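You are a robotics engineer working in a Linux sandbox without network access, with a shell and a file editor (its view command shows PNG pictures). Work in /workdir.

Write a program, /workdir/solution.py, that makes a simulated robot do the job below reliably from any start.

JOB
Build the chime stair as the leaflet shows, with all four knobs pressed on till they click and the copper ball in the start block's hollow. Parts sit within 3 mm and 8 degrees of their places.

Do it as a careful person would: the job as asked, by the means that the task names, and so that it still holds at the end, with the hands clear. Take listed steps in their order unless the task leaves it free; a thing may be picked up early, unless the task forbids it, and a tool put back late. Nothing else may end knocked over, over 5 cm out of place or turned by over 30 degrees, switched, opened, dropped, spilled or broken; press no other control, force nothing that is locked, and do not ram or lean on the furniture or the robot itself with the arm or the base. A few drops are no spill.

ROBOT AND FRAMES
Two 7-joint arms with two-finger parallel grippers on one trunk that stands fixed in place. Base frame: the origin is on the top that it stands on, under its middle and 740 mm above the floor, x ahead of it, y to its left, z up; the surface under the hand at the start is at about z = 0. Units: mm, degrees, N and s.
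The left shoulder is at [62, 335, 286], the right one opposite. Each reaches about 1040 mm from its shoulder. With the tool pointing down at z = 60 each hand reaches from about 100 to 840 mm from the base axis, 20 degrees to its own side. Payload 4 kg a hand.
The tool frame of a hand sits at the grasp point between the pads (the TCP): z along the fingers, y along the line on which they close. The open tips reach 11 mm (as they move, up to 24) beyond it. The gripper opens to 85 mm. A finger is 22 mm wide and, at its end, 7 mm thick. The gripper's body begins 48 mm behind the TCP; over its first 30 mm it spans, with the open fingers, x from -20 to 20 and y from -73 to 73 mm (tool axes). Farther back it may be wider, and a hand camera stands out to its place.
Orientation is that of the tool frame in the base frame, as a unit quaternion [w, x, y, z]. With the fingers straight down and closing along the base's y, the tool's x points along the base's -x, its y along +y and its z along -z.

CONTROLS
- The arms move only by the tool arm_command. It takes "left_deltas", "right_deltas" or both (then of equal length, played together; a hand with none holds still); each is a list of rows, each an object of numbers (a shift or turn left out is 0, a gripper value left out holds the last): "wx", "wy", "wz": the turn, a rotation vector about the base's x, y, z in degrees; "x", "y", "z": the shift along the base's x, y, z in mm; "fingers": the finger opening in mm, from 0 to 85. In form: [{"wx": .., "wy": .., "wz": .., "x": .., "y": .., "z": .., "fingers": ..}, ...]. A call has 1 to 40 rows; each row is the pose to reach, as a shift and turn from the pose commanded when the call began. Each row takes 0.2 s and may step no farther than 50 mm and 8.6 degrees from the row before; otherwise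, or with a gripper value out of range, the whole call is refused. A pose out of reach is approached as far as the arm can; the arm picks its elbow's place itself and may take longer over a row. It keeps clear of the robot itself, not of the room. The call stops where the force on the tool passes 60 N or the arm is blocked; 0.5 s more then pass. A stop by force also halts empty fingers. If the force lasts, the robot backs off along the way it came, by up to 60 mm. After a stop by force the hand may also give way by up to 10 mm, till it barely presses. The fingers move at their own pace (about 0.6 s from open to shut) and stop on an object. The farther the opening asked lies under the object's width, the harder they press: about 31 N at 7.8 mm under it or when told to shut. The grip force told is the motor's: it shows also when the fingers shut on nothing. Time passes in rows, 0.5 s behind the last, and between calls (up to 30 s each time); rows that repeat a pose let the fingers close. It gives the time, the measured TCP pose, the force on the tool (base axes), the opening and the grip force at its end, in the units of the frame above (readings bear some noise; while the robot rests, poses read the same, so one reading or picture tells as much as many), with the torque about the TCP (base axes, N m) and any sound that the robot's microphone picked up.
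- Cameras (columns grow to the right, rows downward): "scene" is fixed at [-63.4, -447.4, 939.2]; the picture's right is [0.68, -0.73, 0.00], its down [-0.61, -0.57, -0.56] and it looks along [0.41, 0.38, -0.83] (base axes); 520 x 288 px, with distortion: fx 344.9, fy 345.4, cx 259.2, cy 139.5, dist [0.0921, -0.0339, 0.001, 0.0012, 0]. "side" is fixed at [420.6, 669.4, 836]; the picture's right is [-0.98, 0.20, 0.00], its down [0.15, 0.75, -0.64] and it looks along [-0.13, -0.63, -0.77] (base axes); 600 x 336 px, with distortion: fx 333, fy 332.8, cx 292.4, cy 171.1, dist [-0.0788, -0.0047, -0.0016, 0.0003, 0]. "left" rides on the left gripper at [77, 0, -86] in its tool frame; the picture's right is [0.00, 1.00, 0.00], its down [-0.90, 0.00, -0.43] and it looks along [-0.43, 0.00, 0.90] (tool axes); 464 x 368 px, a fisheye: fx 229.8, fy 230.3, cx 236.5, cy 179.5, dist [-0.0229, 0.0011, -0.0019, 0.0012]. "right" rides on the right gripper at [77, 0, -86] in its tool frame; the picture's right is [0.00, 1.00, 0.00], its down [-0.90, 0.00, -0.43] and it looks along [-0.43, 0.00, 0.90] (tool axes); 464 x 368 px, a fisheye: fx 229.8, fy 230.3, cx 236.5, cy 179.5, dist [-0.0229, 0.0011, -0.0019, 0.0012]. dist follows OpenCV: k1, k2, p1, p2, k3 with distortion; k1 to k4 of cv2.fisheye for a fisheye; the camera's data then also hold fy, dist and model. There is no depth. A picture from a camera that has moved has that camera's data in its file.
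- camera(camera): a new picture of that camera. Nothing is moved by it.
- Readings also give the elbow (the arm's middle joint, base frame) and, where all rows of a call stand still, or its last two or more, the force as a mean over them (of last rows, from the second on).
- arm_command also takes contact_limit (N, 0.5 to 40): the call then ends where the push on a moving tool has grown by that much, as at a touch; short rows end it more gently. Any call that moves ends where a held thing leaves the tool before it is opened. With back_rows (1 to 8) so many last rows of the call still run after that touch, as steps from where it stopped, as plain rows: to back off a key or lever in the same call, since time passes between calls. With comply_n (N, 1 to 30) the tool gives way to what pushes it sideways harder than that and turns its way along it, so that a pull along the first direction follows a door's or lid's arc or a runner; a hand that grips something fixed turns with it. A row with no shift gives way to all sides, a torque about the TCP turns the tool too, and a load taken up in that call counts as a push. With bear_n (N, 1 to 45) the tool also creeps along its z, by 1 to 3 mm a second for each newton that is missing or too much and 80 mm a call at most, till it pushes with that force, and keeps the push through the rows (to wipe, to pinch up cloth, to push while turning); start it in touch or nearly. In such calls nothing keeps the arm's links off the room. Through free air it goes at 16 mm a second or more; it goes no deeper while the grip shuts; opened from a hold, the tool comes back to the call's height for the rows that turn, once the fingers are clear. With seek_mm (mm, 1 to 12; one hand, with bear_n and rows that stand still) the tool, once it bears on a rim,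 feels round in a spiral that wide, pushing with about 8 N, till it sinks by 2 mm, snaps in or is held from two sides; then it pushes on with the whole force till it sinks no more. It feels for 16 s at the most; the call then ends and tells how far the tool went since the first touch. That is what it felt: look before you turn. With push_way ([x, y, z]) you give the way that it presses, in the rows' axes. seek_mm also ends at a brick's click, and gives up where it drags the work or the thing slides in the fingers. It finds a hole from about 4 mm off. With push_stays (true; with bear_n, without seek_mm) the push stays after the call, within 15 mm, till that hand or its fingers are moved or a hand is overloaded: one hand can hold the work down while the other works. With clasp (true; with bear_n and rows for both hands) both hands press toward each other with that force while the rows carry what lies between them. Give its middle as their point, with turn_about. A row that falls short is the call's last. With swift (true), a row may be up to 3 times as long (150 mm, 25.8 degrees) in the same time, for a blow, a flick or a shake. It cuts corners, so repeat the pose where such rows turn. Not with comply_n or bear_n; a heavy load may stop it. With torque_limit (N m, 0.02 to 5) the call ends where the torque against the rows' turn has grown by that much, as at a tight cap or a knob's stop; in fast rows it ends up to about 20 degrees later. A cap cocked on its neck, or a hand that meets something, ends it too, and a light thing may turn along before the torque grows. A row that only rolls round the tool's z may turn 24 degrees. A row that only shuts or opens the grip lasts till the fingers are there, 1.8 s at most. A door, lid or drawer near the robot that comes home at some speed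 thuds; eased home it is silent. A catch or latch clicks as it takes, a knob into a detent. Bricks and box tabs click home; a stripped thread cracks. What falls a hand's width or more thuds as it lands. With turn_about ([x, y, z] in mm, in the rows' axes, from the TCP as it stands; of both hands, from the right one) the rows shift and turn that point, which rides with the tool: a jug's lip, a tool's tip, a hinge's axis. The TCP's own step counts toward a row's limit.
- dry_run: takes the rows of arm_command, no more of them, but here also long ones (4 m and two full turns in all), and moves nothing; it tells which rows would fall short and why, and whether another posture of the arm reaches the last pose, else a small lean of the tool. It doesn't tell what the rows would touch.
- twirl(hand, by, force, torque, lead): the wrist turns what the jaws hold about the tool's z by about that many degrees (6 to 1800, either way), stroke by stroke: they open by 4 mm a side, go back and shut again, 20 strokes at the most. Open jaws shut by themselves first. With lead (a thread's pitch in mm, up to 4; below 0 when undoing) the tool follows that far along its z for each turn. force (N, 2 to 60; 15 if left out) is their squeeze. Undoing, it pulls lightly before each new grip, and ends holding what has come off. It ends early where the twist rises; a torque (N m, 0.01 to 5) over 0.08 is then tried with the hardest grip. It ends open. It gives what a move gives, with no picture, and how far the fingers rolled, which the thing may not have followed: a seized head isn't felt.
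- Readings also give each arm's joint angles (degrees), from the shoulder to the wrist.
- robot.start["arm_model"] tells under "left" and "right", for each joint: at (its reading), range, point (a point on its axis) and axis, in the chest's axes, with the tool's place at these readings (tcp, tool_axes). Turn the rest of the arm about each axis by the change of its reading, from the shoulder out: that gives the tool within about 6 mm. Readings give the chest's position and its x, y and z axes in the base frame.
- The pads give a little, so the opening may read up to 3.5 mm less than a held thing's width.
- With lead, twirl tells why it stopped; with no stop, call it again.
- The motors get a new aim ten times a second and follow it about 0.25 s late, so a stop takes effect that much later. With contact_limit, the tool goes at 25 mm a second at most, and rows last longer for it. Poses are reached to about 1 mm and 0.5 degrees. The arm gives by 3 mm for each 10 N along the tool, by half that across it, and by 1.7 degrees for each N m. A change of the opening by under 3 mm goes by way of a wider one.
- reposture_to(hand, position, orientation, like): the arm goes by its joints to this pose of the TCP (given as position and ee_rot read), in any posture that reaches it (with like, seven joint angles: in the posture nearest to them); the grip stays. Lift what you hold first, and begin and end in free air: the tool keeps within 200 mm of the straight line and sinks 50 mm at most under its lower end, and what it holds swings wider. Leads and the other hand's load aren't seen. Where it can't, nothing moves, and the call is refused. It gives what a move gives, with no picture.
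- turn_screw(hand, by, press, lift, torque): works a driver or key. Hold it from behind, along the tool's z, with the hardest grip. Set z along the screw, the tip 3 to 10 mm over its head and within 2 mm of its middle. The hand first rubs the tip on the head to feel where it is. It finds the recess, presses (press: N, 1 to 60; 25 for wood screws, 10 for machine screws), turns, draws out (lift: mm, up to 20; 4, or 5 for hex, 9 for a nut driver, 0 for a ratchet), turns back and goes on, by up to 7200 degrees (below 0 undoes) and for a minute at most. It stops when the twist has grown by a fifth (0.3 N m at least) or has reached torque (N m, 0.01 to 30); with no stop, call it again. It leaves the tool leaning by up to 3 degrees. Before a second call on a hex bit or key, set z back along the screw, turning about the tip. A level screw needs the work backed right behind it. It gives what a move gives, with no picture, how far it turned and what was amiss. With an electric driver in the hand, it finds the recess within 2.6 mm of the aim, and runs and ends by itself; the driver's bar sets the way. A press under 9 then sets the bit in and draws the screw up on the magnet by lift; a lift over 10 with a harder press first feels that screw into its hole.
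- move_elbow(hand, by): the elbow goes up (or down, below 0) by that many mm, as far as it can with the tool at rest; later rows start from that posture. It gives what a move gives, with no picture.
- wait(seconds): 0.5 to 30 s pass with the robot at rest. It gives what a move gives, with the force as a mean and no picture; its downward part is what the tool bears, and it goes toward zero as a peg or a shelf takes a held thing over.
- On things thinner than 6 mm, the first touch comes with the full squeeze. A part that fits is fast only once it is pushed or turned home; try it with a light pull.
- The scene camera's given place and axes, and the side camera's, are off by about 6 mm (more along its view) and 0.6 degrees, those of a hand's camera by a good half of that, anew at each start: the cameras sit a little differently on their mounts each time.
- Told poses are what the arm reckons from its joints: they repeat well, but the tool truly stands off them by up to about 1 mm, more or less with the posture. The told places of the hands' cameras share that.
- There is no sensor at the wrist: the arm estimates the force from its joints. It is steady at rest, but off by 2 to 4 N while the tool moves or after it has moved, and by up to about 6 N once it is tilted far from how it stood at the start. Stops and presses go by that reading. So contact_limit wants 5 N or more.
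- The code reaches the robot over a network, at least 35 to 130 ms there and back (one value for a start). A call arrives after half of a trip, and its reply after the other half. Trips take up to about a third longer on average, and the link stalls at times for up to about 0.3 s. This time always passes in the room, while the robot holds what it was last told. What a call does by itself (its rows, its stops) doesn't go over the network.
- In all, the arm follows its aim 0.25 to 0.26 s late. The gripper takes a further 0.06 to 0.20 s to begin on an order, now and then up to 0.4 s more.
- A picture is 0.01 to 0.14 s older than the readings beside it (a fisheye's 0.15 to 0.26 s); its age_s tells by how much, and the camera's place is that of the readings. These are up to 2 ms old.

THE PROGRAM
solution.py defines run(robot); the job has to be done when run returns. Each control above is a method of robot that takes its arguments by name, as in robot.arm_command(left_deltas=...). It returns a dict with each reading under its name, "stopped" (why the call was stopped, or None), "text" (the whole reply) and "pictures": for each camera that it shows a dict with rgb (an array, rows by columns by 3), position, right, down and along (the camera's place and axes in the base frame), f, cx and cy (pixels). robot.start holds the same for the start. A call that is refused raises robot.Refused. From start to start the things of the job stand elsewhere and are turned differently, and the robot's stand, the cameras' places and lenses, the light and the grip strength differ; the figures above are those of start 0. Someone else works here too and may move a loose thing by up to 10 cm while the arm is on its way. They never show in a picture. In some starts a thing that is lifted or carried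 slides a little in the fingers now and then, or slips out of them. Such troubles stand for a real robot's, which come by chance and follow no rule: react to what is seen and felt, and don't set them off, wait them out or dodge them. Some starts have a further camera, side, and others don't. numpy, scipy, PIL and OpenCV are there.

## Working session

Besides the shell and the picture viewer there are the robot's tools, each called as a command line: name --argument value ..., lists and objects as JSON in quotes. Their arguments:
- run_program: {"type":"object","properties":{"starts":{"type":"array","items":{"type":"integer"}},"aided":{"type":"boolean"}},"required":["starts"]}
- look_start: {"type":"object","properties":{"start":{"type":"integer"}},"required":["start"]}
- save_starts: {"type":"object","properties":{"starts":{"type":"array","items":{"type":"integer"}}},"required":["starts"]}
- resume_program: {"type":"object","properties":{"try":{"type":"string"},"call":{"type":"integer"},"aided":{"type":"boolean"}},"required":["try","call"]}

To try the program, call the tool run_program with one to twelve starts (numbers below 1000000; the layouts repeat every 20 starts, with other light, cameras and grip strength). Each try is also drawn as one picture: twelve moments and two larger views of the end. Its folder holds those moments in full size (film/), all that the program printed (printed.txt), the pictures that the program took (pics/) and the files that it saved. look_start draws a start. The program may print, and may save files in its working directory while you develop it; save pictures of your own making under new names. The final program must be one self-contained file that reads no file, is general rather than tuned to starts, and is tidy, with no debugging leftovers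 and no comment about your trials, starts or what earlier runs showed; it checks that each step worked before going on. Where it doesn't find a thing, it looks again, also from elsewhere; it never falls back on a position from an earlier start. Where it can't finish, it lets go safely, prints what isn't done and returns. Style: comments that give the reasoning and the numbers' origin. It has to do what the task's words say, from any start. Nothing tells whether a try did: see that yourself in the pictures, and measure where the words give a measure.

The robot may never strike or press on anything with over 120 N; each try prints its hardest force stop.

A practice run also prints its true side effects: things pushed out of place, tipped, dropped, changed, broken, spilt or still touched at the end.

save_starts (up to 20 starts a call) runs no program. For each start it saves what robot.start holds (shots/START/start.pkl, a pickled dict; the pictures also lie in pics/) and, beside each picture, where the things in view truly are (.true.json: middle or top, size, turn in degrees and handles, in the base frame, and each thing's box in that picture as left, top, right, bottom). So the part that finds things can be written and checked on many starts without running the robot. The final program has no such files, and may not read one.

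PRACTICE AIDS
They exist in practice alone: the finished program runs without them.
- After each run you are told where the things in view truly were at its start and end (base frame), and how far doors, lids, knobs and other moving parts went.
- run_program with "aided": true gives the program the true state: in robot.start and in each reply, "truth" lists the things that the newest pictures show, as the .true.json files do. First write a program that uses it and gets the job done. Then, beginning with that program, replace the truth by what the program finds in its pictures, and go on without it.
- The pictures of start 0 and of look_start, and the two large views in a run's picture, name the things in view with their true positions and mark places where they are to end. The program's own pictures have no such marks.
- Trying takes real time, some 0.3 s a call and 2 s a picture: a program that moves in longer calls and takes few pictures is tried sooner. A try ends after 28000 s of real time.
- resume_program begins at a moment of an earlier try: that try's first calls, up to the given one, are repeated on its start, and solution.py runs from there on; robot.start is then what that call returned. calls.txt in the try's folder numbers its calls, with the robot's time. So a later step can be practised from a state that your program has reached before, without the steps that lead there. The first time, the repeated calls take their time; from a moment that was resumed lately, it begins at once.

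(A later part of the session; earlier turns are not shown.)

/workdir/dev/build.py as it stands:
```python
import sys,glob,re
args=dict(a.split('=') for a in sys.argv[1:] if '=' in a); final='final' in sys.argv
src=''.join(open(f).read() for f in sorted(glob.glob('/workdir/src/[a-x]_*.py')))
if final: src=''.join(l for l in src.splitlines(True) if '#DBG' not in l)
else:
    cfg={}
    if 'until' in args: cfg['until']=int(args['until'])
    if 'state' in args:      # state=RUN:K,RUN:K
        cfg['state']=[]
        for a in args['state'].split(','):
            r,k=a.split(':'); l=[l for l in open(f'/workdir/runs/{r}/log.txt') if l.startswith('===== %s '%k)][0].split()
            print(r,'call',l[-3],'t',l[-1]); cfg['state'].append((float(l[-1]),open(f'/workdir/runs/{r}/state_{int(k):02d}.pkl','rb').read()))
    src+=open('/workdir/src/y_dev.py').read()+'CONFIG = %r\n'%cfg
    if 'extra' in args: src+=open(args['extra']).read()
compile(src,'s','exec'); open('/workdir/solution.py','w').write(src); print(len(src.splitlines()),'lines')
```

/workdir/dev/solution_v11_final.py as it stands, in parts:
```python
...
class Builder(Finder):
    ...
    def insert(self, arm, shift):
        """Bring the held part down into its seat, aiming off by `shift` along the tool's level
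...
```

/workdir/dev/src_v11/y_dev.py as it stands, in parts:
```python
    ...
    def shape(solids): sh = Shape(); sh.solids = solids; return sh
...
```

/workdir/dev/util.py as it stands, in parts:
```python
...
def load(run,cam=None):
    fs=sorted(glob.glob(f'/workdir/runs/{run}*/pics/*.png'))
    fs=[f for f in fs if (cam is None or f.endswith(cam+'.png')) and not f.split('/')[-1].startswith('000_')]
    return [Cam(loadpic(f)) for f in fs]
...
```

```bash
cd /workdir; rm -rf dev/src_v12; cp -r src dev/src_v12; python3 dev/build.py final; python3 dev/lint.py | tail -4; diff dev/solution_v11_final.py solution.py; grep -n "DBG\|note(\|shown(\|traceback\|open(" solution.py; python3 - <<'EOF'
import pickle,sys
sys.path.insert(0,'/workdir'); import solution
class R: start=pickle.load(open('/workdir/shots/0/start.pkl','rb'))
b=solution.Builder(R()); print(b.left.gap,b.left.clicked,b.scene.ball.shape.hue)
EOF
rm -rf __pycache__
```

```text
2461 lines
unused globals ['run']
unused methods ['run']
unused attrs set()
long []
238c238
<     def __init__(self, radius, tint):
---
>     def __init__(self, radius, tint, hue):
240c240
<         self.radius = radius
---
>         self.radius, self.hue = radius, hue
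255a256
> TABLE_LENGTH = 1260.0   # from the wall on the right to the next table
857a859,862
> class Blocked(Trouble):
>     """There is no room for the hand."""
> 
> 
891a897
>         self.gap = 85.0
897,898c903
<         self.gap = reply[self.side + '_finger_gap']
<         self.clicked = bool(re.search('heard:.*(snap|click)', reply['text']))
---
>         before, self.gap = self.gap, reply[self.side + '_finger_gap']
903a909,911
>         if self.load and self.gap < before - 1:     # they may just have begun to shut on nothing
>             self.call('wait', seconds=0.5)
>         self.clicked = bool(re.search('heard:.*(snap|click)', reply['text']))
996c1004
<             raise Trouble('something is in the way')
---
>             raise Blocked('something is in the way')
1297c1305
<         super().__init__('ball', Sphere(self.waist, COPPER), HOLLOW)
---
>         super().__init__('ball', Sphere(self.waist, COPPER, hue=22), HOLLOW)
1585c1593,1594
<         """One bad picture doesn't outweigh a clear one; two do."""
---
>         """One bad picture doesn't outweigh a clear one; two do. What lies beyond the table's
>         end is not part of this job, however it looks."""
1587c1596
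<         return count > (share > SURE)
---
>         return count > (share > SURE) or T[1, 3] > self.corner[1, 3] + TABLE_LENGTH
2162a2172,2176
>         if arm.T[2, 3] < goal[2, 3] + 8:    # the arm gives that much under a pull of 27 N
>             arm.let_go(way_up(goal))
>             part.T = goal @ inv(grip.T)
>             self.scene.forget(part)
>             raise Trouble('it would not come up')
2353a2368,2379
>     def rolled_home(self, part):
>         """A ball that slips out over the start block may come to rest in its hollow."""
>         seat = self.scene.base @ part.target()
>         if isinstance(part, Ball) and part.T is None and apart(part.last_seen, seat) < 60:
>             return any(self.looks_seated(part, view) for view in self.view_from(*seat[:2, 3]))
>         return False
> 
>     def doubt(self, *places):
>         """What is in the way may have been moved or measured wrongly: have it looked at again."""
>         for part, T in itertools.product(self.scene.parts, places):
>             part.sure = part.sure and (part.T is None or apart(part.T, T) > 130)
> 
2356d2381
<         scene = self.scene
2357a2383,2384
>         if part.strayed and self.rolled_home(part):
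>             return
2361,2363c2388,2389
<         except Trouble:                     # what is in the way may have been measured wrongly
<             for other, T in itertools.product(scene.parts, (part.T, scene.base @ part.target())):
<                 other.sure = other.sure and (other.T is None or apart(other.T, T) > 130)
---
>         except Trouble:
>             self.doubt(part.T, self.scene.base @ part.target())
2368c2394,2398
<         self.take(arm, part, take, put if meeting is None else take)
---
>         try:
>             self.take(arm, part, take, put if meeting is None else take)
>         except Blocked:
>             self.doubt(arm.T)
>             raise
85.2 False 22
```

```bash
cd /workdir && wc -l solution.py && ls && head -60 solution.py
```

```text
2461 solution.py
dev
pics
runs
shots
solution.py
src
start0
tools_show.py
"""Build the chime stair with two arms and their hand cameras.

Every part is an edge model. It is found by sweeping that model over the pictures and
measured by fitting it to their edges. Just above its seat, the held part and the work are
measured in one picture, so that the errors of arm and camera cancel; force does the rest.

Lengths are in mm, angles in degrees, forces in N. Poses are 4 x 4 matrices. The parts'
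sizes were measured by fitting these same models to close pictures from many sides.
"""
import collections
import contextlib
import copy
import functools
import itertools
import math
import re

import cv2
import numpy as np
from numpy.linalg import inv, norm
from scipy.spatial.transform import Rotation


# ---------------------------------------------------------------- poses

X, Y, Z = np.eye(3)


def placed(position, rotation):
    T = np.eye(4)
    T[:3, :3], T[:3, 3] = rotation.as_matrix(), position
    return T


def pose(x=0.0, y=0.0, z=0.0, wx=0.0, wy=0.0, wz=0.0):
    """The pose with this shift and this rotation vector."""
    return placed((x, y, z), Rotation.from_rotvec([wx, wy, wz], degrees=True))


def numbers(T):
    """The inverse of pose()."""
    return np.r_[T[:3, 3], Rotation.from_matrix(T[:3, :3]).as_rotvec(degrees=True)]


def apply(T, points):
    return np.asarray(points, float) @ T[:3, :3].T + T[:3, 3]


def raised(T, height):
    return pose(z=height) @ T


def bearing(vector):
    """The direction of a vector, seen from above."""
    return math.degrees(math.atan2(vector[1], vector[0]))


def heading(T):
    return bearing(T[:3, 0])
```

run_program --starts '[112,113,114,115,116,117,118,119,120,121,122,123]'

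```text
start 112: the program ran to its end; ended at 1116 s after 657 calls; force stops 0; side effects: none; picture: runs/021_start112/film.png
truly, at the start (base frame, mm): chime stair base middle [329.0, 27.0, 11.0], turned -171.0 degrees; stepped stringer middle [427.0, 300.0, 42.0], turned -90.0 degrees; stepped stringer middle [481.0, 300.0, 42.0], turned -90.0 degrees; start block middle [363.0, -391.0, 57.0], turned -8.0 degrees; end box middle [281.0, -130.0, 25.0], turned -157.0 degrees; red chime bar middle [305.0, 275.0, 16.0], turned -90.0 degrees; orange chime bar middle [305.0, 425.0, 16.0], turned -90.0 degrees; yellow chime bar middle [305.0, 175.0, 16.0], turned -90.0 degrees; green chime bar middle [305.0, 375.0, 16.0], turned -90.0 degrees; blue chime bar middle [305.0, 225.0, 16.0], turned -90.0 degrees; purple chime bar middle [305.0, 325.0, 16.0], turned -90.0 degrees; copper ball middle [177.0, -162.0, 6.0], turned -140.0 degrees; sloping fence middle [427.0, -310.0, 46.0], turned -90.0 degrees; sloping fence middle [481.0, -310.0, 46.0], turned -90.0 degrees; push-on knob middle [247.0, -477.0, 7.0], turned 26.0 degrees; push-on knob middle [481.0, -135.0, 7.0], turned 48.0 degrees
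truly, at the end (base frame, mm): chime stair base middle [329.0, 27.0, 11.0], turned -171.0 degrees; stepped stringer middle [335.0, -8.0, 54.0], turned -175.0 degrees; stepped stringer middle [323.0, 62.0, 54.0], turned -166.0 degrees; start block middle [434.0, 45.0, 69.0], turned -171.0 degrees; end box middle [225.0, 10.0, 41.0], turned -171.0 degrees; red chime bar middle [395.0, 37.0, 85.0], turned -171.0 degrees; orange chime bar middle [369.0, 34.0, 77.0], turned -171.0 degrees; yellow chime bar middle [343.0, 29.0, 69.0], turned -170.0 degrees; green chime bar middle [316.0, 24.0, 61.0], turned -171.0 degrees; blue chime bar middle [289.0, 21.0, 53.0], turned -171.0 degrees; purple chime bar middle [262.0, 16.0, 45.0], turned -170.0 degrees; copper ball middle [446.0, 46.0, 98.0], turned -52.0 degrees; sloping fence middle [327.0, 43.0, 80.0], turned -171.0 degrees; sloping fence middle [333.0, 12.0, 80.0], turned -171.0 degrees; push-on knob middle [230.0, 27.0, 65.0], turned 129.0 degrees; push-on knob middle [423.0, 59.0, 122.0], turned 48.0 degrees
The chime stair is built.

start 113: the program ran to its end; ended at 1381 s after 755 calls; force stops 0; side effects: none; picture: runs/021_start113/film.png
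truly, at the start (base frame, mm): chime stair base middle [231.0, 19.0, 11.0], turned 1.0 degrees; stepped stringer middle [408.0, 316.0, 42.0], turned -86.0 degrees; stepped stringer middle [462.0, 320.0, 42.0], turned -86.0 degrees; start block middle [165.0, -441.0, 53.0], turned 97.0 degrees; end box middle [328.0, -327.0, 29.0], turned 123.0 degrees; red chime bar middle [288.0, 283.0, 16.0], turned -86.0 degrees; orange chime bar middle [278.0, 433.0, 16.0], turned -86.0 degrees; yellow chime bar middle [294.0, 183.0, 16.0], turned -86.0 degrees; green chime bar middle [281.0, 383.0, 16.0], turned -86.0 degrees; blue chime bar middle [291.0, 233.0, 16.0], turned -86.0 degrees; purple chime bar middle [284.0, 333.0, 16.0], turned -86.0 degrees; copper ball middle [383.0, -405.0, 10.0], turned -109.0 degrees; sloping fence middle [427.0, -310.0, 46.0], turned -90.0 degrees; sloping fence middle [481.0, -310.0, 46.0], turned -90.0 degrees; push-on knob middle [616.0, -315.0, 7.0], turned 122.0 degrees; push-on knob middle [362.0, -542.0, 7.0], turned 139.0 degrees
truly, at the end (base frame, mm): chime stair base middle [231.0, 19.0, 11.0], turned 1.0 degrees; stepped stringer middle [232.0, -16.0, 54.0], turned 6.0 degrees; stepped stringer middle [230.0, 54.0, 54.0], turned -4.0 degrees; start block middle [125.0, 18.0, 69.0], turned 1.0 degrees; end box middle [336.0, 21.0, 41.0], turned 1.0 degrees; red chime bar middle [163.0, 18.0, 85.0], turned 1.0 degrees; orange chime bar middle [191.0, 19.0, 77.0], turned 1.0 degrees; yellow chime bar middle [217.0, 19.0, 69.0], turned 2.0 degrees; green chime bar middle [244.0, 19.0, 61.0], turned 1.0 degrees; blue chime bar middle [272.0, 20.0, 53.0], turned 2.0 degrees; purple chime bar middle [298.0, 20.0, 45.0],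 turned 2.0 degrees; sloping fence middle [230.0, 3.0, 80.0], turned 1.0 degrees; sloping fence middle [230.0, 35.0, 80.0], turned 1.0 degrees; push-on knob middle [133.0, 34.0, 122.0], turned -159.0 degrees; push-on knob middle [329.0, 5.0, 65.0], turned 162.0 degrees; push-on knob middle [328.0, 37.0, 65.0], turned 78.0 degrees
The stringer: it slipped out of the fingers.
The chime stair is built.

start 114: the program ran to its end; ended at 1282 s after 672 calls; force stops 0; side effects: none; picture: runs/021_start114/film.png
truly, at the start (base frame, mm): chime stair base middle [279.0, -31.0, 11.0], turned -178.0 degrees; stepped stringer middle [395.0, 294.0, 42.0], turned -80.0 degrees; stepped stringer middle [448.0, 304.0, 42.0], turned -80.0 degrees; start block middle [176.0, -201.0, 53.0], turned -38.0 degrees; end box middle [203.0, -528.0, 25.0], turned -124.0 degrees; red chime bar middle [279.0, 249.0, 16.0], turned -80.0 degrees; orange chime bar middle [254.0, 397.0, 16.0], turned -80.0 degrees; yellow chime bar middle [296.0, 150.0, 16.0], turned -80.0 degrees; green chime bar middle [262.0, 348.0, 16.0], turned -80.0 degrees; blue chime bar middle [288.0, 200.0, 16.0], turned -80.0 degrees; purple chime bar middle [271.0, 298.0, 16.0], turned -80.0 degrees; copper ball middle [460.0, -73.0, 6.0], turned 162.0 degrees; sloping fence middle [427.0, -360.0, 46.0], turned -90.0 degrees; sloping fence middle [481.0, -360.0, 46.0], turned -90.0 degrees; push-on knob middle [313.0, -337.0, 11.0], turned 57.0 degrees; push-on knob middle [176.0, -284.0, 7.0], turned 107.0 degrees
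truly, at the end (base frame, mm): chime stair base middle [279.0, -31.0, 11.0], turned -178.0 degrees; stepped stringer middle [278.0, 4.0, 54.0], turned -173.0 degrees; stepped stringer middle [281.0, -66.0, 54.0], turned 178.0 degrees; start block middle [385.0, -27.0, 69.0], turned -178.0 degrees; end box middle [173.0, -35.0, 41.0], turned -178.0 degrees; red chime bar middle [347.0, -29.0, 85.0], turned -177.0 degrees; orange chime bar middle [320.0, -30.0, 77.0], turned -177.0 degrees; yellow chime bar middle [293.0, -31.0, 69.0], turned -178.0 degrees; green chime bar middle [266.0, -32.0, 61.0], turned -177.0 degrees; blue chime bar middle [238.0, -32.0, 53.0], turned -178.0 degrees; purple chime bar middle [212.0, -34.0, 45.0], turned -177.0 degrees; copper ball middle [398.0, -27.0, 98.0], turned 144.0 degrees; sloping fence middle [279.0, -15.0, 80.0], turned -178.0 degrees; sloping fence middle [280.0, -47.0, 80.0], turned -178.0 degrees; push-on knob middle [378.0, -43.0, 122.0], turned 118.0 degrees; push-on knob middle [377.0, -11.0, 122.0], turned -12.0 degrees
The chime stair is built.

start 115: the program ran to its end; ended at 1218 s after 671 calls; force stops 0; side effects: none; picture: runs/021_start115/film.png
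truly, at the start (base frame, mm): chime stair base middle [231.0, 108.0, 11.0], turned -17.0 degrees; stepped stringer middle [408.0, 409.0, 42.0], turned -87.0 degrees; stepped stringer middle [461.0, 412.0, 42.0], turned -87.0 degrees; start block middle [446.0, 10.0, 53.0], turned -37.0 degrees; end box middle [178.0, -155.0, 25.0], turned 94.0 degrees; red chime bar middle [287.0, 379.0, 16.0], turned -87.0 degrees; orange chime bar middle [280.0, 528.0, 16.0], turned -87.0 degrees; yellow chime bar middle [291.0, 279.0, 16.0], turned -87.0 degrees; green chime bar middle [282.0, 478.0, 16.0], turned -87.0 degrees; blue chime bar middle [289.0, 329.0, 16.0], turned -87.0 degrees; purple chime bar middle [284.0, 428.0, 16.0], turned -87.0 degrees; copper ball middle [397.0, -90.0, 10.0], turned -140.0 degrees; sloping fence middle [427.0, -210.0, 46.0], turned -90.0 degrees; sloping fence middle [481.0, -210.0, 46.0], turned -90.0 degrees; push-on knob middle [191.0, -39.0, 7.0], turned 152.0 degrees; push-on knob middle [303.0, -329.0, 11.0], turned 129.0 degrees
truly, at the end (base frame, mm): chime stair base middle [231.0, 108.0, 11.0], turned -17.0 degrees; stepped stringer middle [241.0, 142.0, 54.0], turned -22.0 degrees; stepped stringer middle [221.0, 75.0, 54.0], turned -12.0 degrees; start block middle [129.0, 140.0, 69.0], turned -17.0 degrees; end box middle [332.0, 78.0, 41.0], turned -17.0 degrees; red chime bar middle [166.0, 128.0, 85.0], turned -16.0 degrees; orange chime bar middle [192.0, 120.0, 77.0], turned -16.0 degrees; yellow chime bar middle [218.0, 113.0, 69.0], turned -16.0 degrees; green chime bar middle [244.0, 104.0, 61.0], turned -17.0 degrees; blue chime bar middle [270.0, 97.0, 53.0], turned -16.0 degrees; purple chime bar middle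 [295.0, 90.0, 45.0], turned -17.0 degrees; sloping fence middle [226.0, 94.0, 80.0], turned -17.0 degrees; sloping fence middle [235.0, 124.0, 80.0], turned -17.0 degrees; push-on knob middle [132.0, 122.0, 122.0], turned 172.0 degrees; push-on knob middle [141.0, 153.0, 122.0], turned 58.0 degrees; chime bar tray middle [346.0, 406.0, 7.0], turned -87.0 degrees
The chime stair is built.

start 116: the program ran to its end; ended at 1297 s after 705 calls; force stops 0; side effects: none; picture: runs/021_start116/film.png
truly, at the start (base frame, mm): chime stair base middle [240.0, 99.0, 11.0], turned 174.0 degrees; stepped stringer middle [401.0, 390.0, 42.0], turned -85.0 degrees; stepped stringer middle [455.0, 394.0, 42.0], turned -85.0 degrees; start block middle [639.0, -176.0, 53.0], turned -32.0 degrees; end box middle [353.0, -280.0, 29.0], turned 10.0 degrees; red chime bar middle [281.0, 355.0, 16.0], turned -85.0 degrees; orange chime bar middle [269.0, 505.0, 16.0], turned -85.0 degrees; yellow chime bar middle [290.0, 255.0, 16.0], turned -85.0 degrees; green chime bar middle [273.0, 455.0, 16.0], turned -85.0 degrees; blue chime bar middle [286.0, 305.0, 16.0], turned -85.0 degrees; purple chime bar middle [277.0, 405.0, 16.0], turned -85.0 degrees; copper ball middle [300.0, -237.0, 10.0], turned 32.0 degrees; sloping fence middle [427.0, -210.0, 46.0], turned -90.0 degrees; sloping fence middle [481.0, -210.0, 46.0], turned -90.0 degrees; push-on knob middle [179.0, -96.0, 7.0], turned -178.0 degrees; push-on knob middle [432.0, -82.0, 11.0], turned -96.0 degrees
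truly, at the end (base frame, mm): chime stair base middle [240.0, 99.0, 11.0], turned 174.0 degrees; stepped stringer middle [244.0, 134.0, 54.0], turned 179.0 degrees; stepped stringer middle [237.0, 63.0, 54.0], turned 170.0 degrees; start block middle [346.0, 88.0, 69.0], turned 174.0 degrees; end box middle [135.0, 109.0, 41.0], turned 174.0 degrees; red chime bar middle [308.0, 91.0, 85.0], turned 175.0 degrees; orange chime bar middle [281.0, 94.0, 77.0], turned 174.0 degrees; yellow chime bar middle [254.0, 98.0, 69.0], turned 175.0 degrees; green chime bar middle [228.0, 99.0, 61.0], turned 175.0 degrees; blue chime bar middle [200.0, 102.0, 53.0], turned 175.0 degrees; purple chime bar middle [174.0, 105.0, 45.0], turned 175.0 degrees; sloping fence middle [239.0, 82.0, 80.0], turned 174.0 degrees; sloping fence middle [243.0, 114.0, 80.0], turned 174.0 degrees; push-on knob middle [336.0, 73.0, 122.0], turned -158.0 degrees; push-on knob middle [142.0, 92.0, 65.0], turned -116.0 degrees; push-on knob middle [145.0, 124.0, 65.0], turned 78.0 degrees
The knob: the fingers have no room.
The knob: something is in the way.
The chime stair is built.

start 117: the program ran to its end; ended at 1214 s after 671 calls; force stops 0; side effects: none; picture: runs/021_start117/film.png
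truly, at the start (base frame, mm): chime stair base middle [362.0, -118.0, 11.0], turned 149.0 degrees; stepped stringer middle [414.0, 217.0, 42.0], turned -87.0 degrees; stepped stringer middle [468.0, 220.0, 42.0], turned -87.0 degrees; start block middle [305.0, -338.0, 57.0], turned -64.0 degrees; end box middle [637.0, -360.0, 25.0], turned -83.0 degrees; red chime bar middle [294.0, 185.0, 16.0], turned -87.0 degrees; orange chime bar middle [285.0, 334.0, 16.0], turned -87.0 degrees; yellow chime bar middle [300.0, 85.0, 16.0], turned -87.0 degrees; green chime bar middle [288.0, 285.0, 16.0], turned -87.0 degrees; blue chime bar middle [297.0, 135.0, 16.0], turned -87.0 degrees; purple chime bar middle [291.0, 235.0, 16.0], turned -87.0 degrees; copper ball middle [211.0, -582.0, 6.0], turned 170.0 degrees; sloping fence middle [427.0, -410.0, 46.0], turned -90.0 degrees; sloping fence middle [481.0, -410.0, 46.0], turned -90.0 degrees; push-on knob middle [175.0, -395.0, 7.0], turned -4.0 degrees; push-on knob middle [298.0, -443.0, 11.0], turned -46.0 degrees
truly, at the end (base frame, mm): chime stair base middle [362.0, -118.0, 11.0], turned 149.0 degrees; stepped stringer middle [344.0, -149.0, 54.0], turned 144.0 degrees; stepped stringer middle [380.0, -88.0, 54.0], turned 154.0 degrees; start block middle [454.0, -172.0, 69.0], turned 149.0 degrees; end box middle [271.0, -63.0, 41.0], turned 149.0 degrees; red chime bar middle [420.0, -153.0, 85.0], turned 149.0 degrees; orange chime bar middle [398.0, -140.0, 77.0], turned 149.0 degrees; yellow chime bar middle [374.0, -126.0, 69.0], turned 149.0 degrees; green chime bar middle [351.0, -112.0, 61.0], turned 149.0 degrees; blue chime bar middle [327.0, -98.0, 53.0], turned 149.0 degrees; purple chime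 bar middle [305.0, -84.0, 45.0], turned 148.0 degrees; copper ball middle [464.0, -178.0, 98.0], turned -161.0 degrees; sloping fence middle [355.0, -132.0, 80.0], turned 149.0 degrees; sloping fence middle [371.0, -104.0, 80.0], turned 149.0 degrees; push-on knob middle [286.0, -54.0, 65.0], turned -34.0 degrees; push-on knob middle [438.0, -182.0, 122.0], turned -7.0 degrees
The chime stair is built.

start 118: the program ran to its end; ended at 1169 s after 643 calls; force stops 0; side effects: none; picture: runs/021_start118/film.png
truly, at the start (base frame, mm): chime stair base middle [306.0, 50.0, 11.0], turned -26.0 degrees; stepped stringer middle [361.0, 350.0, 42.0], turned -89.0 degrees; stepped stringer middle [415.0, 351.0, 42.0], turned -89.0 degrees; start block middle [130.0, -206.0, 53.0], turned 130.0 degrees; end box middle [346.0, -317.0, 29.0], turned -125.0 degrees; red chime bar middle [239.0, 323.0, 16.0], turned -89.0 degrees; orange chime bar middle [237.0, 473.0, 16.0], turned -89.0 degrees; yellow chime bar middle [240.0, 223.0, 16.0], turned -89.0 degrees; green chime bar middle [237.0, 423.0, 16.0], turned -89.0 degrees; blue chime bar middle [240.0, 273.0, 16.0], turned -89.0 degrees; purple chime bar middle [238.0, 373.0, 16.0], turned -89.0 degrees; copper ball middle [394.0, -254.0, 10.0], turned 101.0 degrees; sloping fence middle [310.0, -213.0, 46.0], turned 0.0 degrees; sloping fence middle [310.0, -159.0, 46.0], turned 0.0 degrees; push-on knob middle [381.0, -105.0, 7.0], turned -99.0 degrees; push-on knob middle [470.0, -243.0, 7.0], turned 120.0 degrees
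truly, at the end (base frame, mm): chime stair base middle [306.0, 50.0, 11.0], turned -26.0 degrees; stepped stringer middle [322.0, 81.0, 54.0], turned -31.0 degrees; stepped stringer middle [291.0, 18.0, 54.0], turned -21.0 degrees; start block middle [211.0, 97.0, 69.0], turned -26.0 degrees; end box middle [401.0, 3.0, 41.0], turned -26.0 degrees; red chime bar middle [246.0, 79.0, 85.0], turned -26.0 degrees; orange chime bar middle [270.0, 68.0, 77.0], turned -26.0 degrees; yellow chime bar middle [294.0, 57.0, 69.0], turned -26.0 degrees; green chime bar middle [319.0, 44.0, 61.0], turned -26.0 degrees; blue chime bar middle [342.0, 33.0, 53.0], turned -26.0 degrees; purple chime bar middle [367.0, 20.0, 45.0], turned -26.0 degrees; sloping fence middle [299.0, 36.0, 80.0], turned -26.0 degrees; sloping fence middle [313.0, 65.0, 80.0], turned -26.0 degrees; push-on knob middle [387.0, -7.0, 65.0], turned 162.0 degrees; push-on knob middle [211.0, 79.0, 122.0], turned -54.0 degrees; fence parts tray middle [310.0, -275.0, 37.0], turned 0.0 degrees
The chime stair is built.

start 119: the program ran to its end; ended at 1116 s after 656 calls; force stops 0; side effects: none; picture: runs/021_start119/film.png
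truly, at the start (base frame, mm): chime stair base middle [341.0, -110.0, 11.0], turned -91.0 degrees; stepped stringer middle [402.0, 243.0, 42.0], turned -83.0 degrees; stepped stringer middle [456.0, 249.0, 42.0], turned -83.0 degrees; start block middle [164.0, -68.0, 53.0], turned -43.0 degrees; end box middle [189.0, -183.0, 25.0], turned -108.0 degrees; red chime bar middle [284.0, 204.0, 16.0], turned -83.0 degrees; orange chime bar middle [267.0, 353.0, 16.0], turned -83.0 degrees; yellow chime bar middle [295.0, 105.0, 16.0], turned -83.0 degrees; green chime bar middle [273.0, 303.0, 16.0], turned -83.0 degrees; blue chime bar middle [290.0, 154.0, 16.0], turned -83.0 degrees; purple chime bar middle [278.0, 254.0, 16.0], turned -83.0 degrees; copper ball middle [261.0, -598.0, 6.0], turned 68.0 degrees; sloping fence middle [427.0, -410.0, 46.0], turned -90.0 degrees; sloping fence middle [481.0, -410.0, 46.0], turned -90.0 degrees; push-on knob middle [257.0, -526.0, 11.0], turned -21.0 degrees; push-on knob middle [454.0, -241.0, 7.0], turned -86.0 degrees
truly, at the end (base frame, mm): chime stair base middle [341.0, -110.0, 11.0], turned -91.0 degrees; stepped stringer middle [306.0, -110.0, 54.0], turned -86.0 degrees; stepped stringer middle [376.0, -111.0, 54.0], turned -96.0 degrees; start block middle [343.0, -4.0, 69.0], turned -91.0 degrees; end box middle [339.0, -216.0, 41.0], turned -91.0 degrees; red chime bar middle [343.0, -43.0, 85.0], turned -91.0 degrees; orange chime bar middle [342.0, -70.0, 77.0], turned -91.0 degrees; yellow chime bar middle [341.0, -98.0, 69.0], turned -91.0 degrees; green chime bar middle [341.0, -123.0, 61.0], turned -91.0 degrees; blue chime bar middle [340.0, -151.0, 53.0], turned -91.0 degrees; purple chime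 bar middle [340.0, -178.0, 45.0], turned -91.0 degrees; copper ball middle [343.0, 9.0, 98.0], turned -144.0 degrees; sloping fence middle [325.0, -109.0, 80.0], turned -91.0 degrees; sloping fence middle [357.0, -110.0, 80.0], turned -91.0 degrees; push-on knob middle [355.0, -208.0, 65.0], turned 38.0 degrees; push-on knob middle [359.0, -12.0, 122.0], turned -106.0 degrees
The chime stair is built.

start 120: the program ran to its end; ended at 1151 s after 644 calls; force stops 0; side effects: none; picture: runs/021_start120/film.png
truly, at the start (base frame, mm): chime stair base middle [325.0, -7.0, 11.0], turned -85.0 degrees; stepped stringer middle [410.0, 298.0, 42.0], turned -91.0 degrees; stepped stringer middle [464.0, 297.0, 42.0], turned -91.0 degrees; start block middle [484.0, -80.0, 53.0], turned 5.0 degrees; end box middle [187.0, -172.0, 25.0], turned -176.0 degrees; red chime bar middle [288.0, 274.0, 16.0], turned -91.0 degrees; orange chime bar middle [290.0, 424.0, 16.0], turned -91.0 degrees; yellow chime bar middle [287.0, 174.0, 16.0], turned -91.0 degrees; green chime bar middle [289.0, 374.0, 16.0], turned -91.0 degrees; blue chime bar middle [287.0, 224.0, 16.0], turned -91.0 degrees; purple chime bar middle [289.0, 324.0, 16.0], turned -91.0 degrees; copper ball middle [389.0, -242.0, 10.0], turned 158.0 degrees; sloping fence middle [427.0, -310.0, 46.0], turned -90.0 degrees; sloping fence middle [481.0, -310.0, 46.0], turned -90.0 degrees; push-on knob middle [134.0, -411.0, 7.0], turned -176.0 degrees; push-on knob middle [465.0, 58.0, 7.0], turned -57.0 degrees
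truly, at the end (base frame, mm): chime stair base middle [325.0, -7.0, 11.0], turned -85.0 degrees; stepped stringer middle [290.0, -10.0, 54.0], turned -80.0 degrees; stepped stringer middle [360.0, -4.0, 54.0], turned -90.0 degrees; start block middle [316.0, 99.0, 69.0], turned -85.0 degrees; end box middle [334.0, -112.0, 41.0], turned -85.0 degrees; red chime bar middle [320.0, 60.0, 85.0], turned -85.0 degrees; orange chime bar middle [322.0, 33.0, 77.0], turned -85.0 degrees; yellow chime bar middle [324.0, 6.0, 69.0], turned -86.0 degrees; green chime bar middle [326.0, -20.0, 61.0], turned -86.0 degrees; blue chime bar middle [328.0, -47.0, 53.0], turned -86.0 degrees; purple chime bar middle [331.0, -74.0, 45.0], turned -86.0 degrees; copper ball middle [314.0, 111.0, 98.0], turned -128.0 degrees; sloping fence middle [309.0, -8.0, 80.0], turned -85.0 degrees; sloping fence middle [341.0, -5.0, 80.0], turned -85.0 degrees; push-on knob middle [349.0, -103.0, 65.0], turned 107.0 degrees; push-on knob middle [301.0, 90.0, 122.0], turned -38.0 degrees
The chime stair is built.

start 121: the program ran to its end; ended at 1178 s after 659 calls; force stops 0; side effects: none; picture: runs/021_start121/film.png
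truly, at the start (base frame, mm): chime stair base middle [326.0, -7.0, 11.0], turned -91.0 degrees; stepped stringer middle [411.0, 315.0, 42.0], turned -92.0 degrees; stepped stringer middle [465.0, 314.0, 42.0], turned -92.0 degrees; start block middle [332.0, -405.0, 57.0], turned 12.0 degrees; end box middle [163.0, -326.0, 25.0], turned 138.0 degrees; red chime bar middle [288.0, 294.0, 16.0], turned -92.0 degrees; orange chime bar middle [292.0, 443.0, 16.0], turned -92.0 degrees; yellow chime bar middle [286.0, 194.0, 16.0], turned -92.0 degrees; green chime bar middle [291.0, 393.0, 16.0], turned -92.0 degrees; blue chime bar middle [287.0, 244.0, 16.0], turned -92.0 degrees; purple chime bar middle [290.0, 343.0, 16.0], turned -92.0 degrees; copper ball middle [339.0, -190.0, 10.0], turned -85.0 degrees; sloping fence middle [427.0, -310.0, 46.0], turned -90.0 degrees; sloping fence middle [481.0, -310.0, 46.0], turned -90.0 degrees; push-on knob middle [523.0, -274.0, 7.0], turned 166.0 degrees; push-on knob middle [430.0, -10.0, 7.0], turned 165.0 degrees
truly, at the end (base frame, mm): chime stair base middle [326.0, -7.0, 11.0], turned -91.0 degrees; stepped stringer middle [291.0, -7.0, 54.0], turned -86.0 degrees; stepped stringer middle [362.0, -7.0, 54.0], turned -96.0 degrees; start block middle [328.0, 99.0, 69.0], turned -90.0 degrees; end box middle [325.0, -112.0, 41.0], turned -91.0 degrees; red chime bar middle [328.0, 60.0, 85.0], turned -91.0 degrees; orange chime bar middle [327.0, 33.0, 77.0], turned -90.0 degrees; yellow chime bar middle [327.0, 7.0, 69.0], turned -90.0 degrees; green chime bar middle [327.0, -21.0, 61.0], turned -90.0 degrees; blue chime bar middle [327.0, -48.0, 53.0], turned -90.0 degrees; purple chime bar middle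 [326.0, -74.0, 45.0], turned -90.0 degrees; copper ball middle [327.0, 112.0, 98.0], turned -76.0 degrees; sloping fence middle [343.0, -6.0, 80.0], turned -91.0 degrees; sloping fence middle [311.0, -6.0, 80.0], turned -91.0 degrees; push-on knob middle [309.0, -104.0, 65.0], turned -107.0 degrees; push-on knob middle [312.0, 91.0, 122.0], turned -155.0 degrees
The chime stair is built.

start 122: the program ran to its end; ended at 1193 s after 676 calls; force stops 0; side effects: none; picture: runs/021_start122/film.png
truly, at the start (base frame, mm): chime stair base middle [241.0, 13.0, 11.0], turned -179.0 degrees; stepped stringer middle [409.0, 282.0, 42.0], turned -88.0 degrees; stepped stringer middle [463.0, 285.0, 42.0], turned -88.0 degrees; start block middle [330.0, -304.0, 57.0], turned 87.0 degrees; end box middle [179.0, -347.0, 25.0], turned 71.0 degrees; red chime bar middle [288.0, 253.0, 16.0], turned -88.0 degrees; orange chime bar middle [282.0, 402.0, 16.0], turned -88.0 degrees; yellow chime bar middle [292.0, 153.0, 16.0], turned -88.0 degrees; green chime bar middle [284.0, 352.0, 16.0], turned -88.0 degrees; blue chime bar middle [290.0, 203.0, 16.0], turned -88.0 degrees; purple chime bar middle [286.0, 302.0, 16.0], turned -88.0 degrees; copper ball middle [353.0, -399.0, 10.0], turned 82.0 degrees; sloping fence middle [427.0, -310.0, 46.0], turned -90.0 degrees; sloping fence middle [481.0, -310.0, 46.0], turned -90.0 degrees; push-on knob middle [226.0, -257.0, 11.0], turned -13.0 degrees; push-on knob middle [302.0, -362.0, 11.0], turned -130.0 degrees
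truly, at the end (base frame, mm): chime stair base middle [241.0, 13.0, 11.0], turned -179.0 degrees; stepped stringer middle [241.0, -23.0, 54.0], turned 176.0 degrees; stepped stringer middle [240.0, 48.0, 54.0], turned -175.0 degrees; start block middle [347.0, 14.0, 69.0], turned -179.0 degrees; end box middle [134.0, 12.0, 41.0], turned -179.0 degrees; red chime bar middle [309.0, 13.0, 85.0], turned -179.0 degrees; orange chime bar middle [281.0, 13.0, 77.0], turned -179.0 degrees; yellow chime bar middle [254.0, 12.0, 69.0], turned -179.0 degrees; green chime bar middle [228.0, 12.0, 61.0], turned -180.0 degrees; blue chime bar middle [200.0, 13.0, 53.0], turned -179.0 degrees; purple chime bar middle [173.0, 12.0, 45.0], turned -179.0 degrees; copper ball middle [359.0, 14.0, 98.0], turned 102.0 degrees; sloping fence middle [241.0, -3.0, 80.0], turned -179.0 degrees; sloping fence middle [241.0, 29.0, 80.0], turned -179.0 degrees; push-on knob middle [143.0, -4.0, 65.0], turned 64.0 degrees; push-on knob middle [142.0, 28.0, 65.0], turned -30.0 degrees
The chime stair is built.

start 123: the program ran to its end; ended at 1386 s after 733 calls; force stops 0; side effects: chime leaflet is still touched; picture: runs/021_start123/film.png
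truly, at the start (base frame, mm): chime stair base middle [238.0, 30.0, 11.0], turned 178.0 degrees; stepped stringer middle [401.0, 309.0, 42.0], turned -85.0 degrees; stepped stringer middle [455.0, 314.0, 42.0], turned -85.0 degrees; start block middle [460.0, -18.0, 53.0], turned -97.0 degrees; end box middle [274.0, -496.0, 25.0], turned -130.0 degrees; red chime bar middle [282.0, 274.0, 16.0], turned -85.0 degrees; orange chime bar middle [269.0, 424.0, 16.0], turned -85.0 degrees; yellow chime bar middle [290.0, 174.0, 16.0], turned -85.0 degrees; green chime bar middle [273.0, 374.0, 16.0], turned -85.0 degrees; blue chime bar middle [286.0, 224.0, 16.0], turned -85.0 degrees; purple chime bar middle [278.0, 324.0, 16.0], turned -85.0 degrees; copper ball middle [340.0, -378.0, 10.0], turned -80.0 degrees; sloping fence middle [427.0, -310.0, 46.0], turned -90.0 degrees; sloping fence middle [481.0, -310.0, 46.0], turned -90.0 degrees; push-on knob middle [421.0, 82.0, 7.0], turned -6.0 degrees; push-on knob middle [175.0, -360.0, 7.0], turned 82.0 degrees
truly, at the end (base frame, mm): chime stair base middle [238.0, 30.0, 11.0], turned 178.0 degrees; stepped stringer middle [240.0, 65.0, 54.0], turned -178.0 degrees; stepped stringer middle [236.0, -5.0, 54.0], turned 173.0 degrees; start block middle [344.0, 26.0, 69.0], turned 178.0 degrees; end box middle [133.0, 35.0, 41.0], turned 178.0 degrees; red chime bar middle [306.0, 28.0, 85.0], turned 177.0 degrees; orange chime bar middle [279.0, 28.0, 77.0], turned 177.0 degrees; yellow chime bar middle [252.0, 29.0, 69.0], turned 177.0 degrees; green chime bar middle [225.0, 30.0, 61.0], turned 177.0 degrees; blue chime bar middle [199.0, 33.0, 53.0], turned 177.0 degrees; purple chime bar middle [171.0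, 32.0, 45.0], turned 177.0 degrees; sloping fence middle [239.0, 47.0, 80.0], turned 177.0 degrees; sloping fence middle [238.0, 15.0, 80.0], turned 177.0 degrees; push-on knob middle [140.0, 19.0, 65.0], turned 41.0 degrees; push-on knob middle [336.0, 42.0, 122.0], turned 43.0 degrees; push-on knob middle [141.0, 51.0, 65.0], turned 47.0 degrees
The knob: the fingers have no room.
The knob: it is not where it was.
The chime stair is built.
```

```bash
cd /workdir && cat dev/ends.py; python3 dev/ends.py 021 1; ls runs/021_start123; cat runs/021_start123/printed.txt; tail -15 runs/021_start123/calls.txt
```

```text
exec(open('/workdir/dev/t.py').read())
import re
ims=[]
for d in sorted(glob.glob(f'/workdir/runs/{sys.argv[1]}_*')):
    fs=sorted([f for f in glob.glob(d+'/pics/*.png') if f.endswith(('left.png','right.png'))],key=lambda f:int(f.split('/')[-1].split('_')[0]))
    im=np.array(Image.open(fs[-int(sys.argv[2])]).convert('RGB'))[0:300,40:424].copy(); cv2.putText(im,d.split('start')[1],(4,16),0,.6,(255,0,255),2); ims.append(im)
save(mont(ims,4))
calls.txt
film
film.png
pics
printed.txt
solution.py
The knob: the fingers have no room.
The knob: it is not where it was.
The chime stair is built.
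719 1352.9 s arm_command
720 1353.9 s arm_command
721 1356.7 s arm_command
722 1358.1 s arm_command
723 1359.9 s arm_command
724 1361.1 s arm_command
725 1362.5 s arm_command
726 1368.3 s reposture_to
727 1369.5 s wait
728 1369.6 s camera
729 1373.9 s reposture_to
730 1375.0 s wait
731 1375.1 s camera
732 1380.8 s reposture_to
733 1386.1 s reposture_to
```

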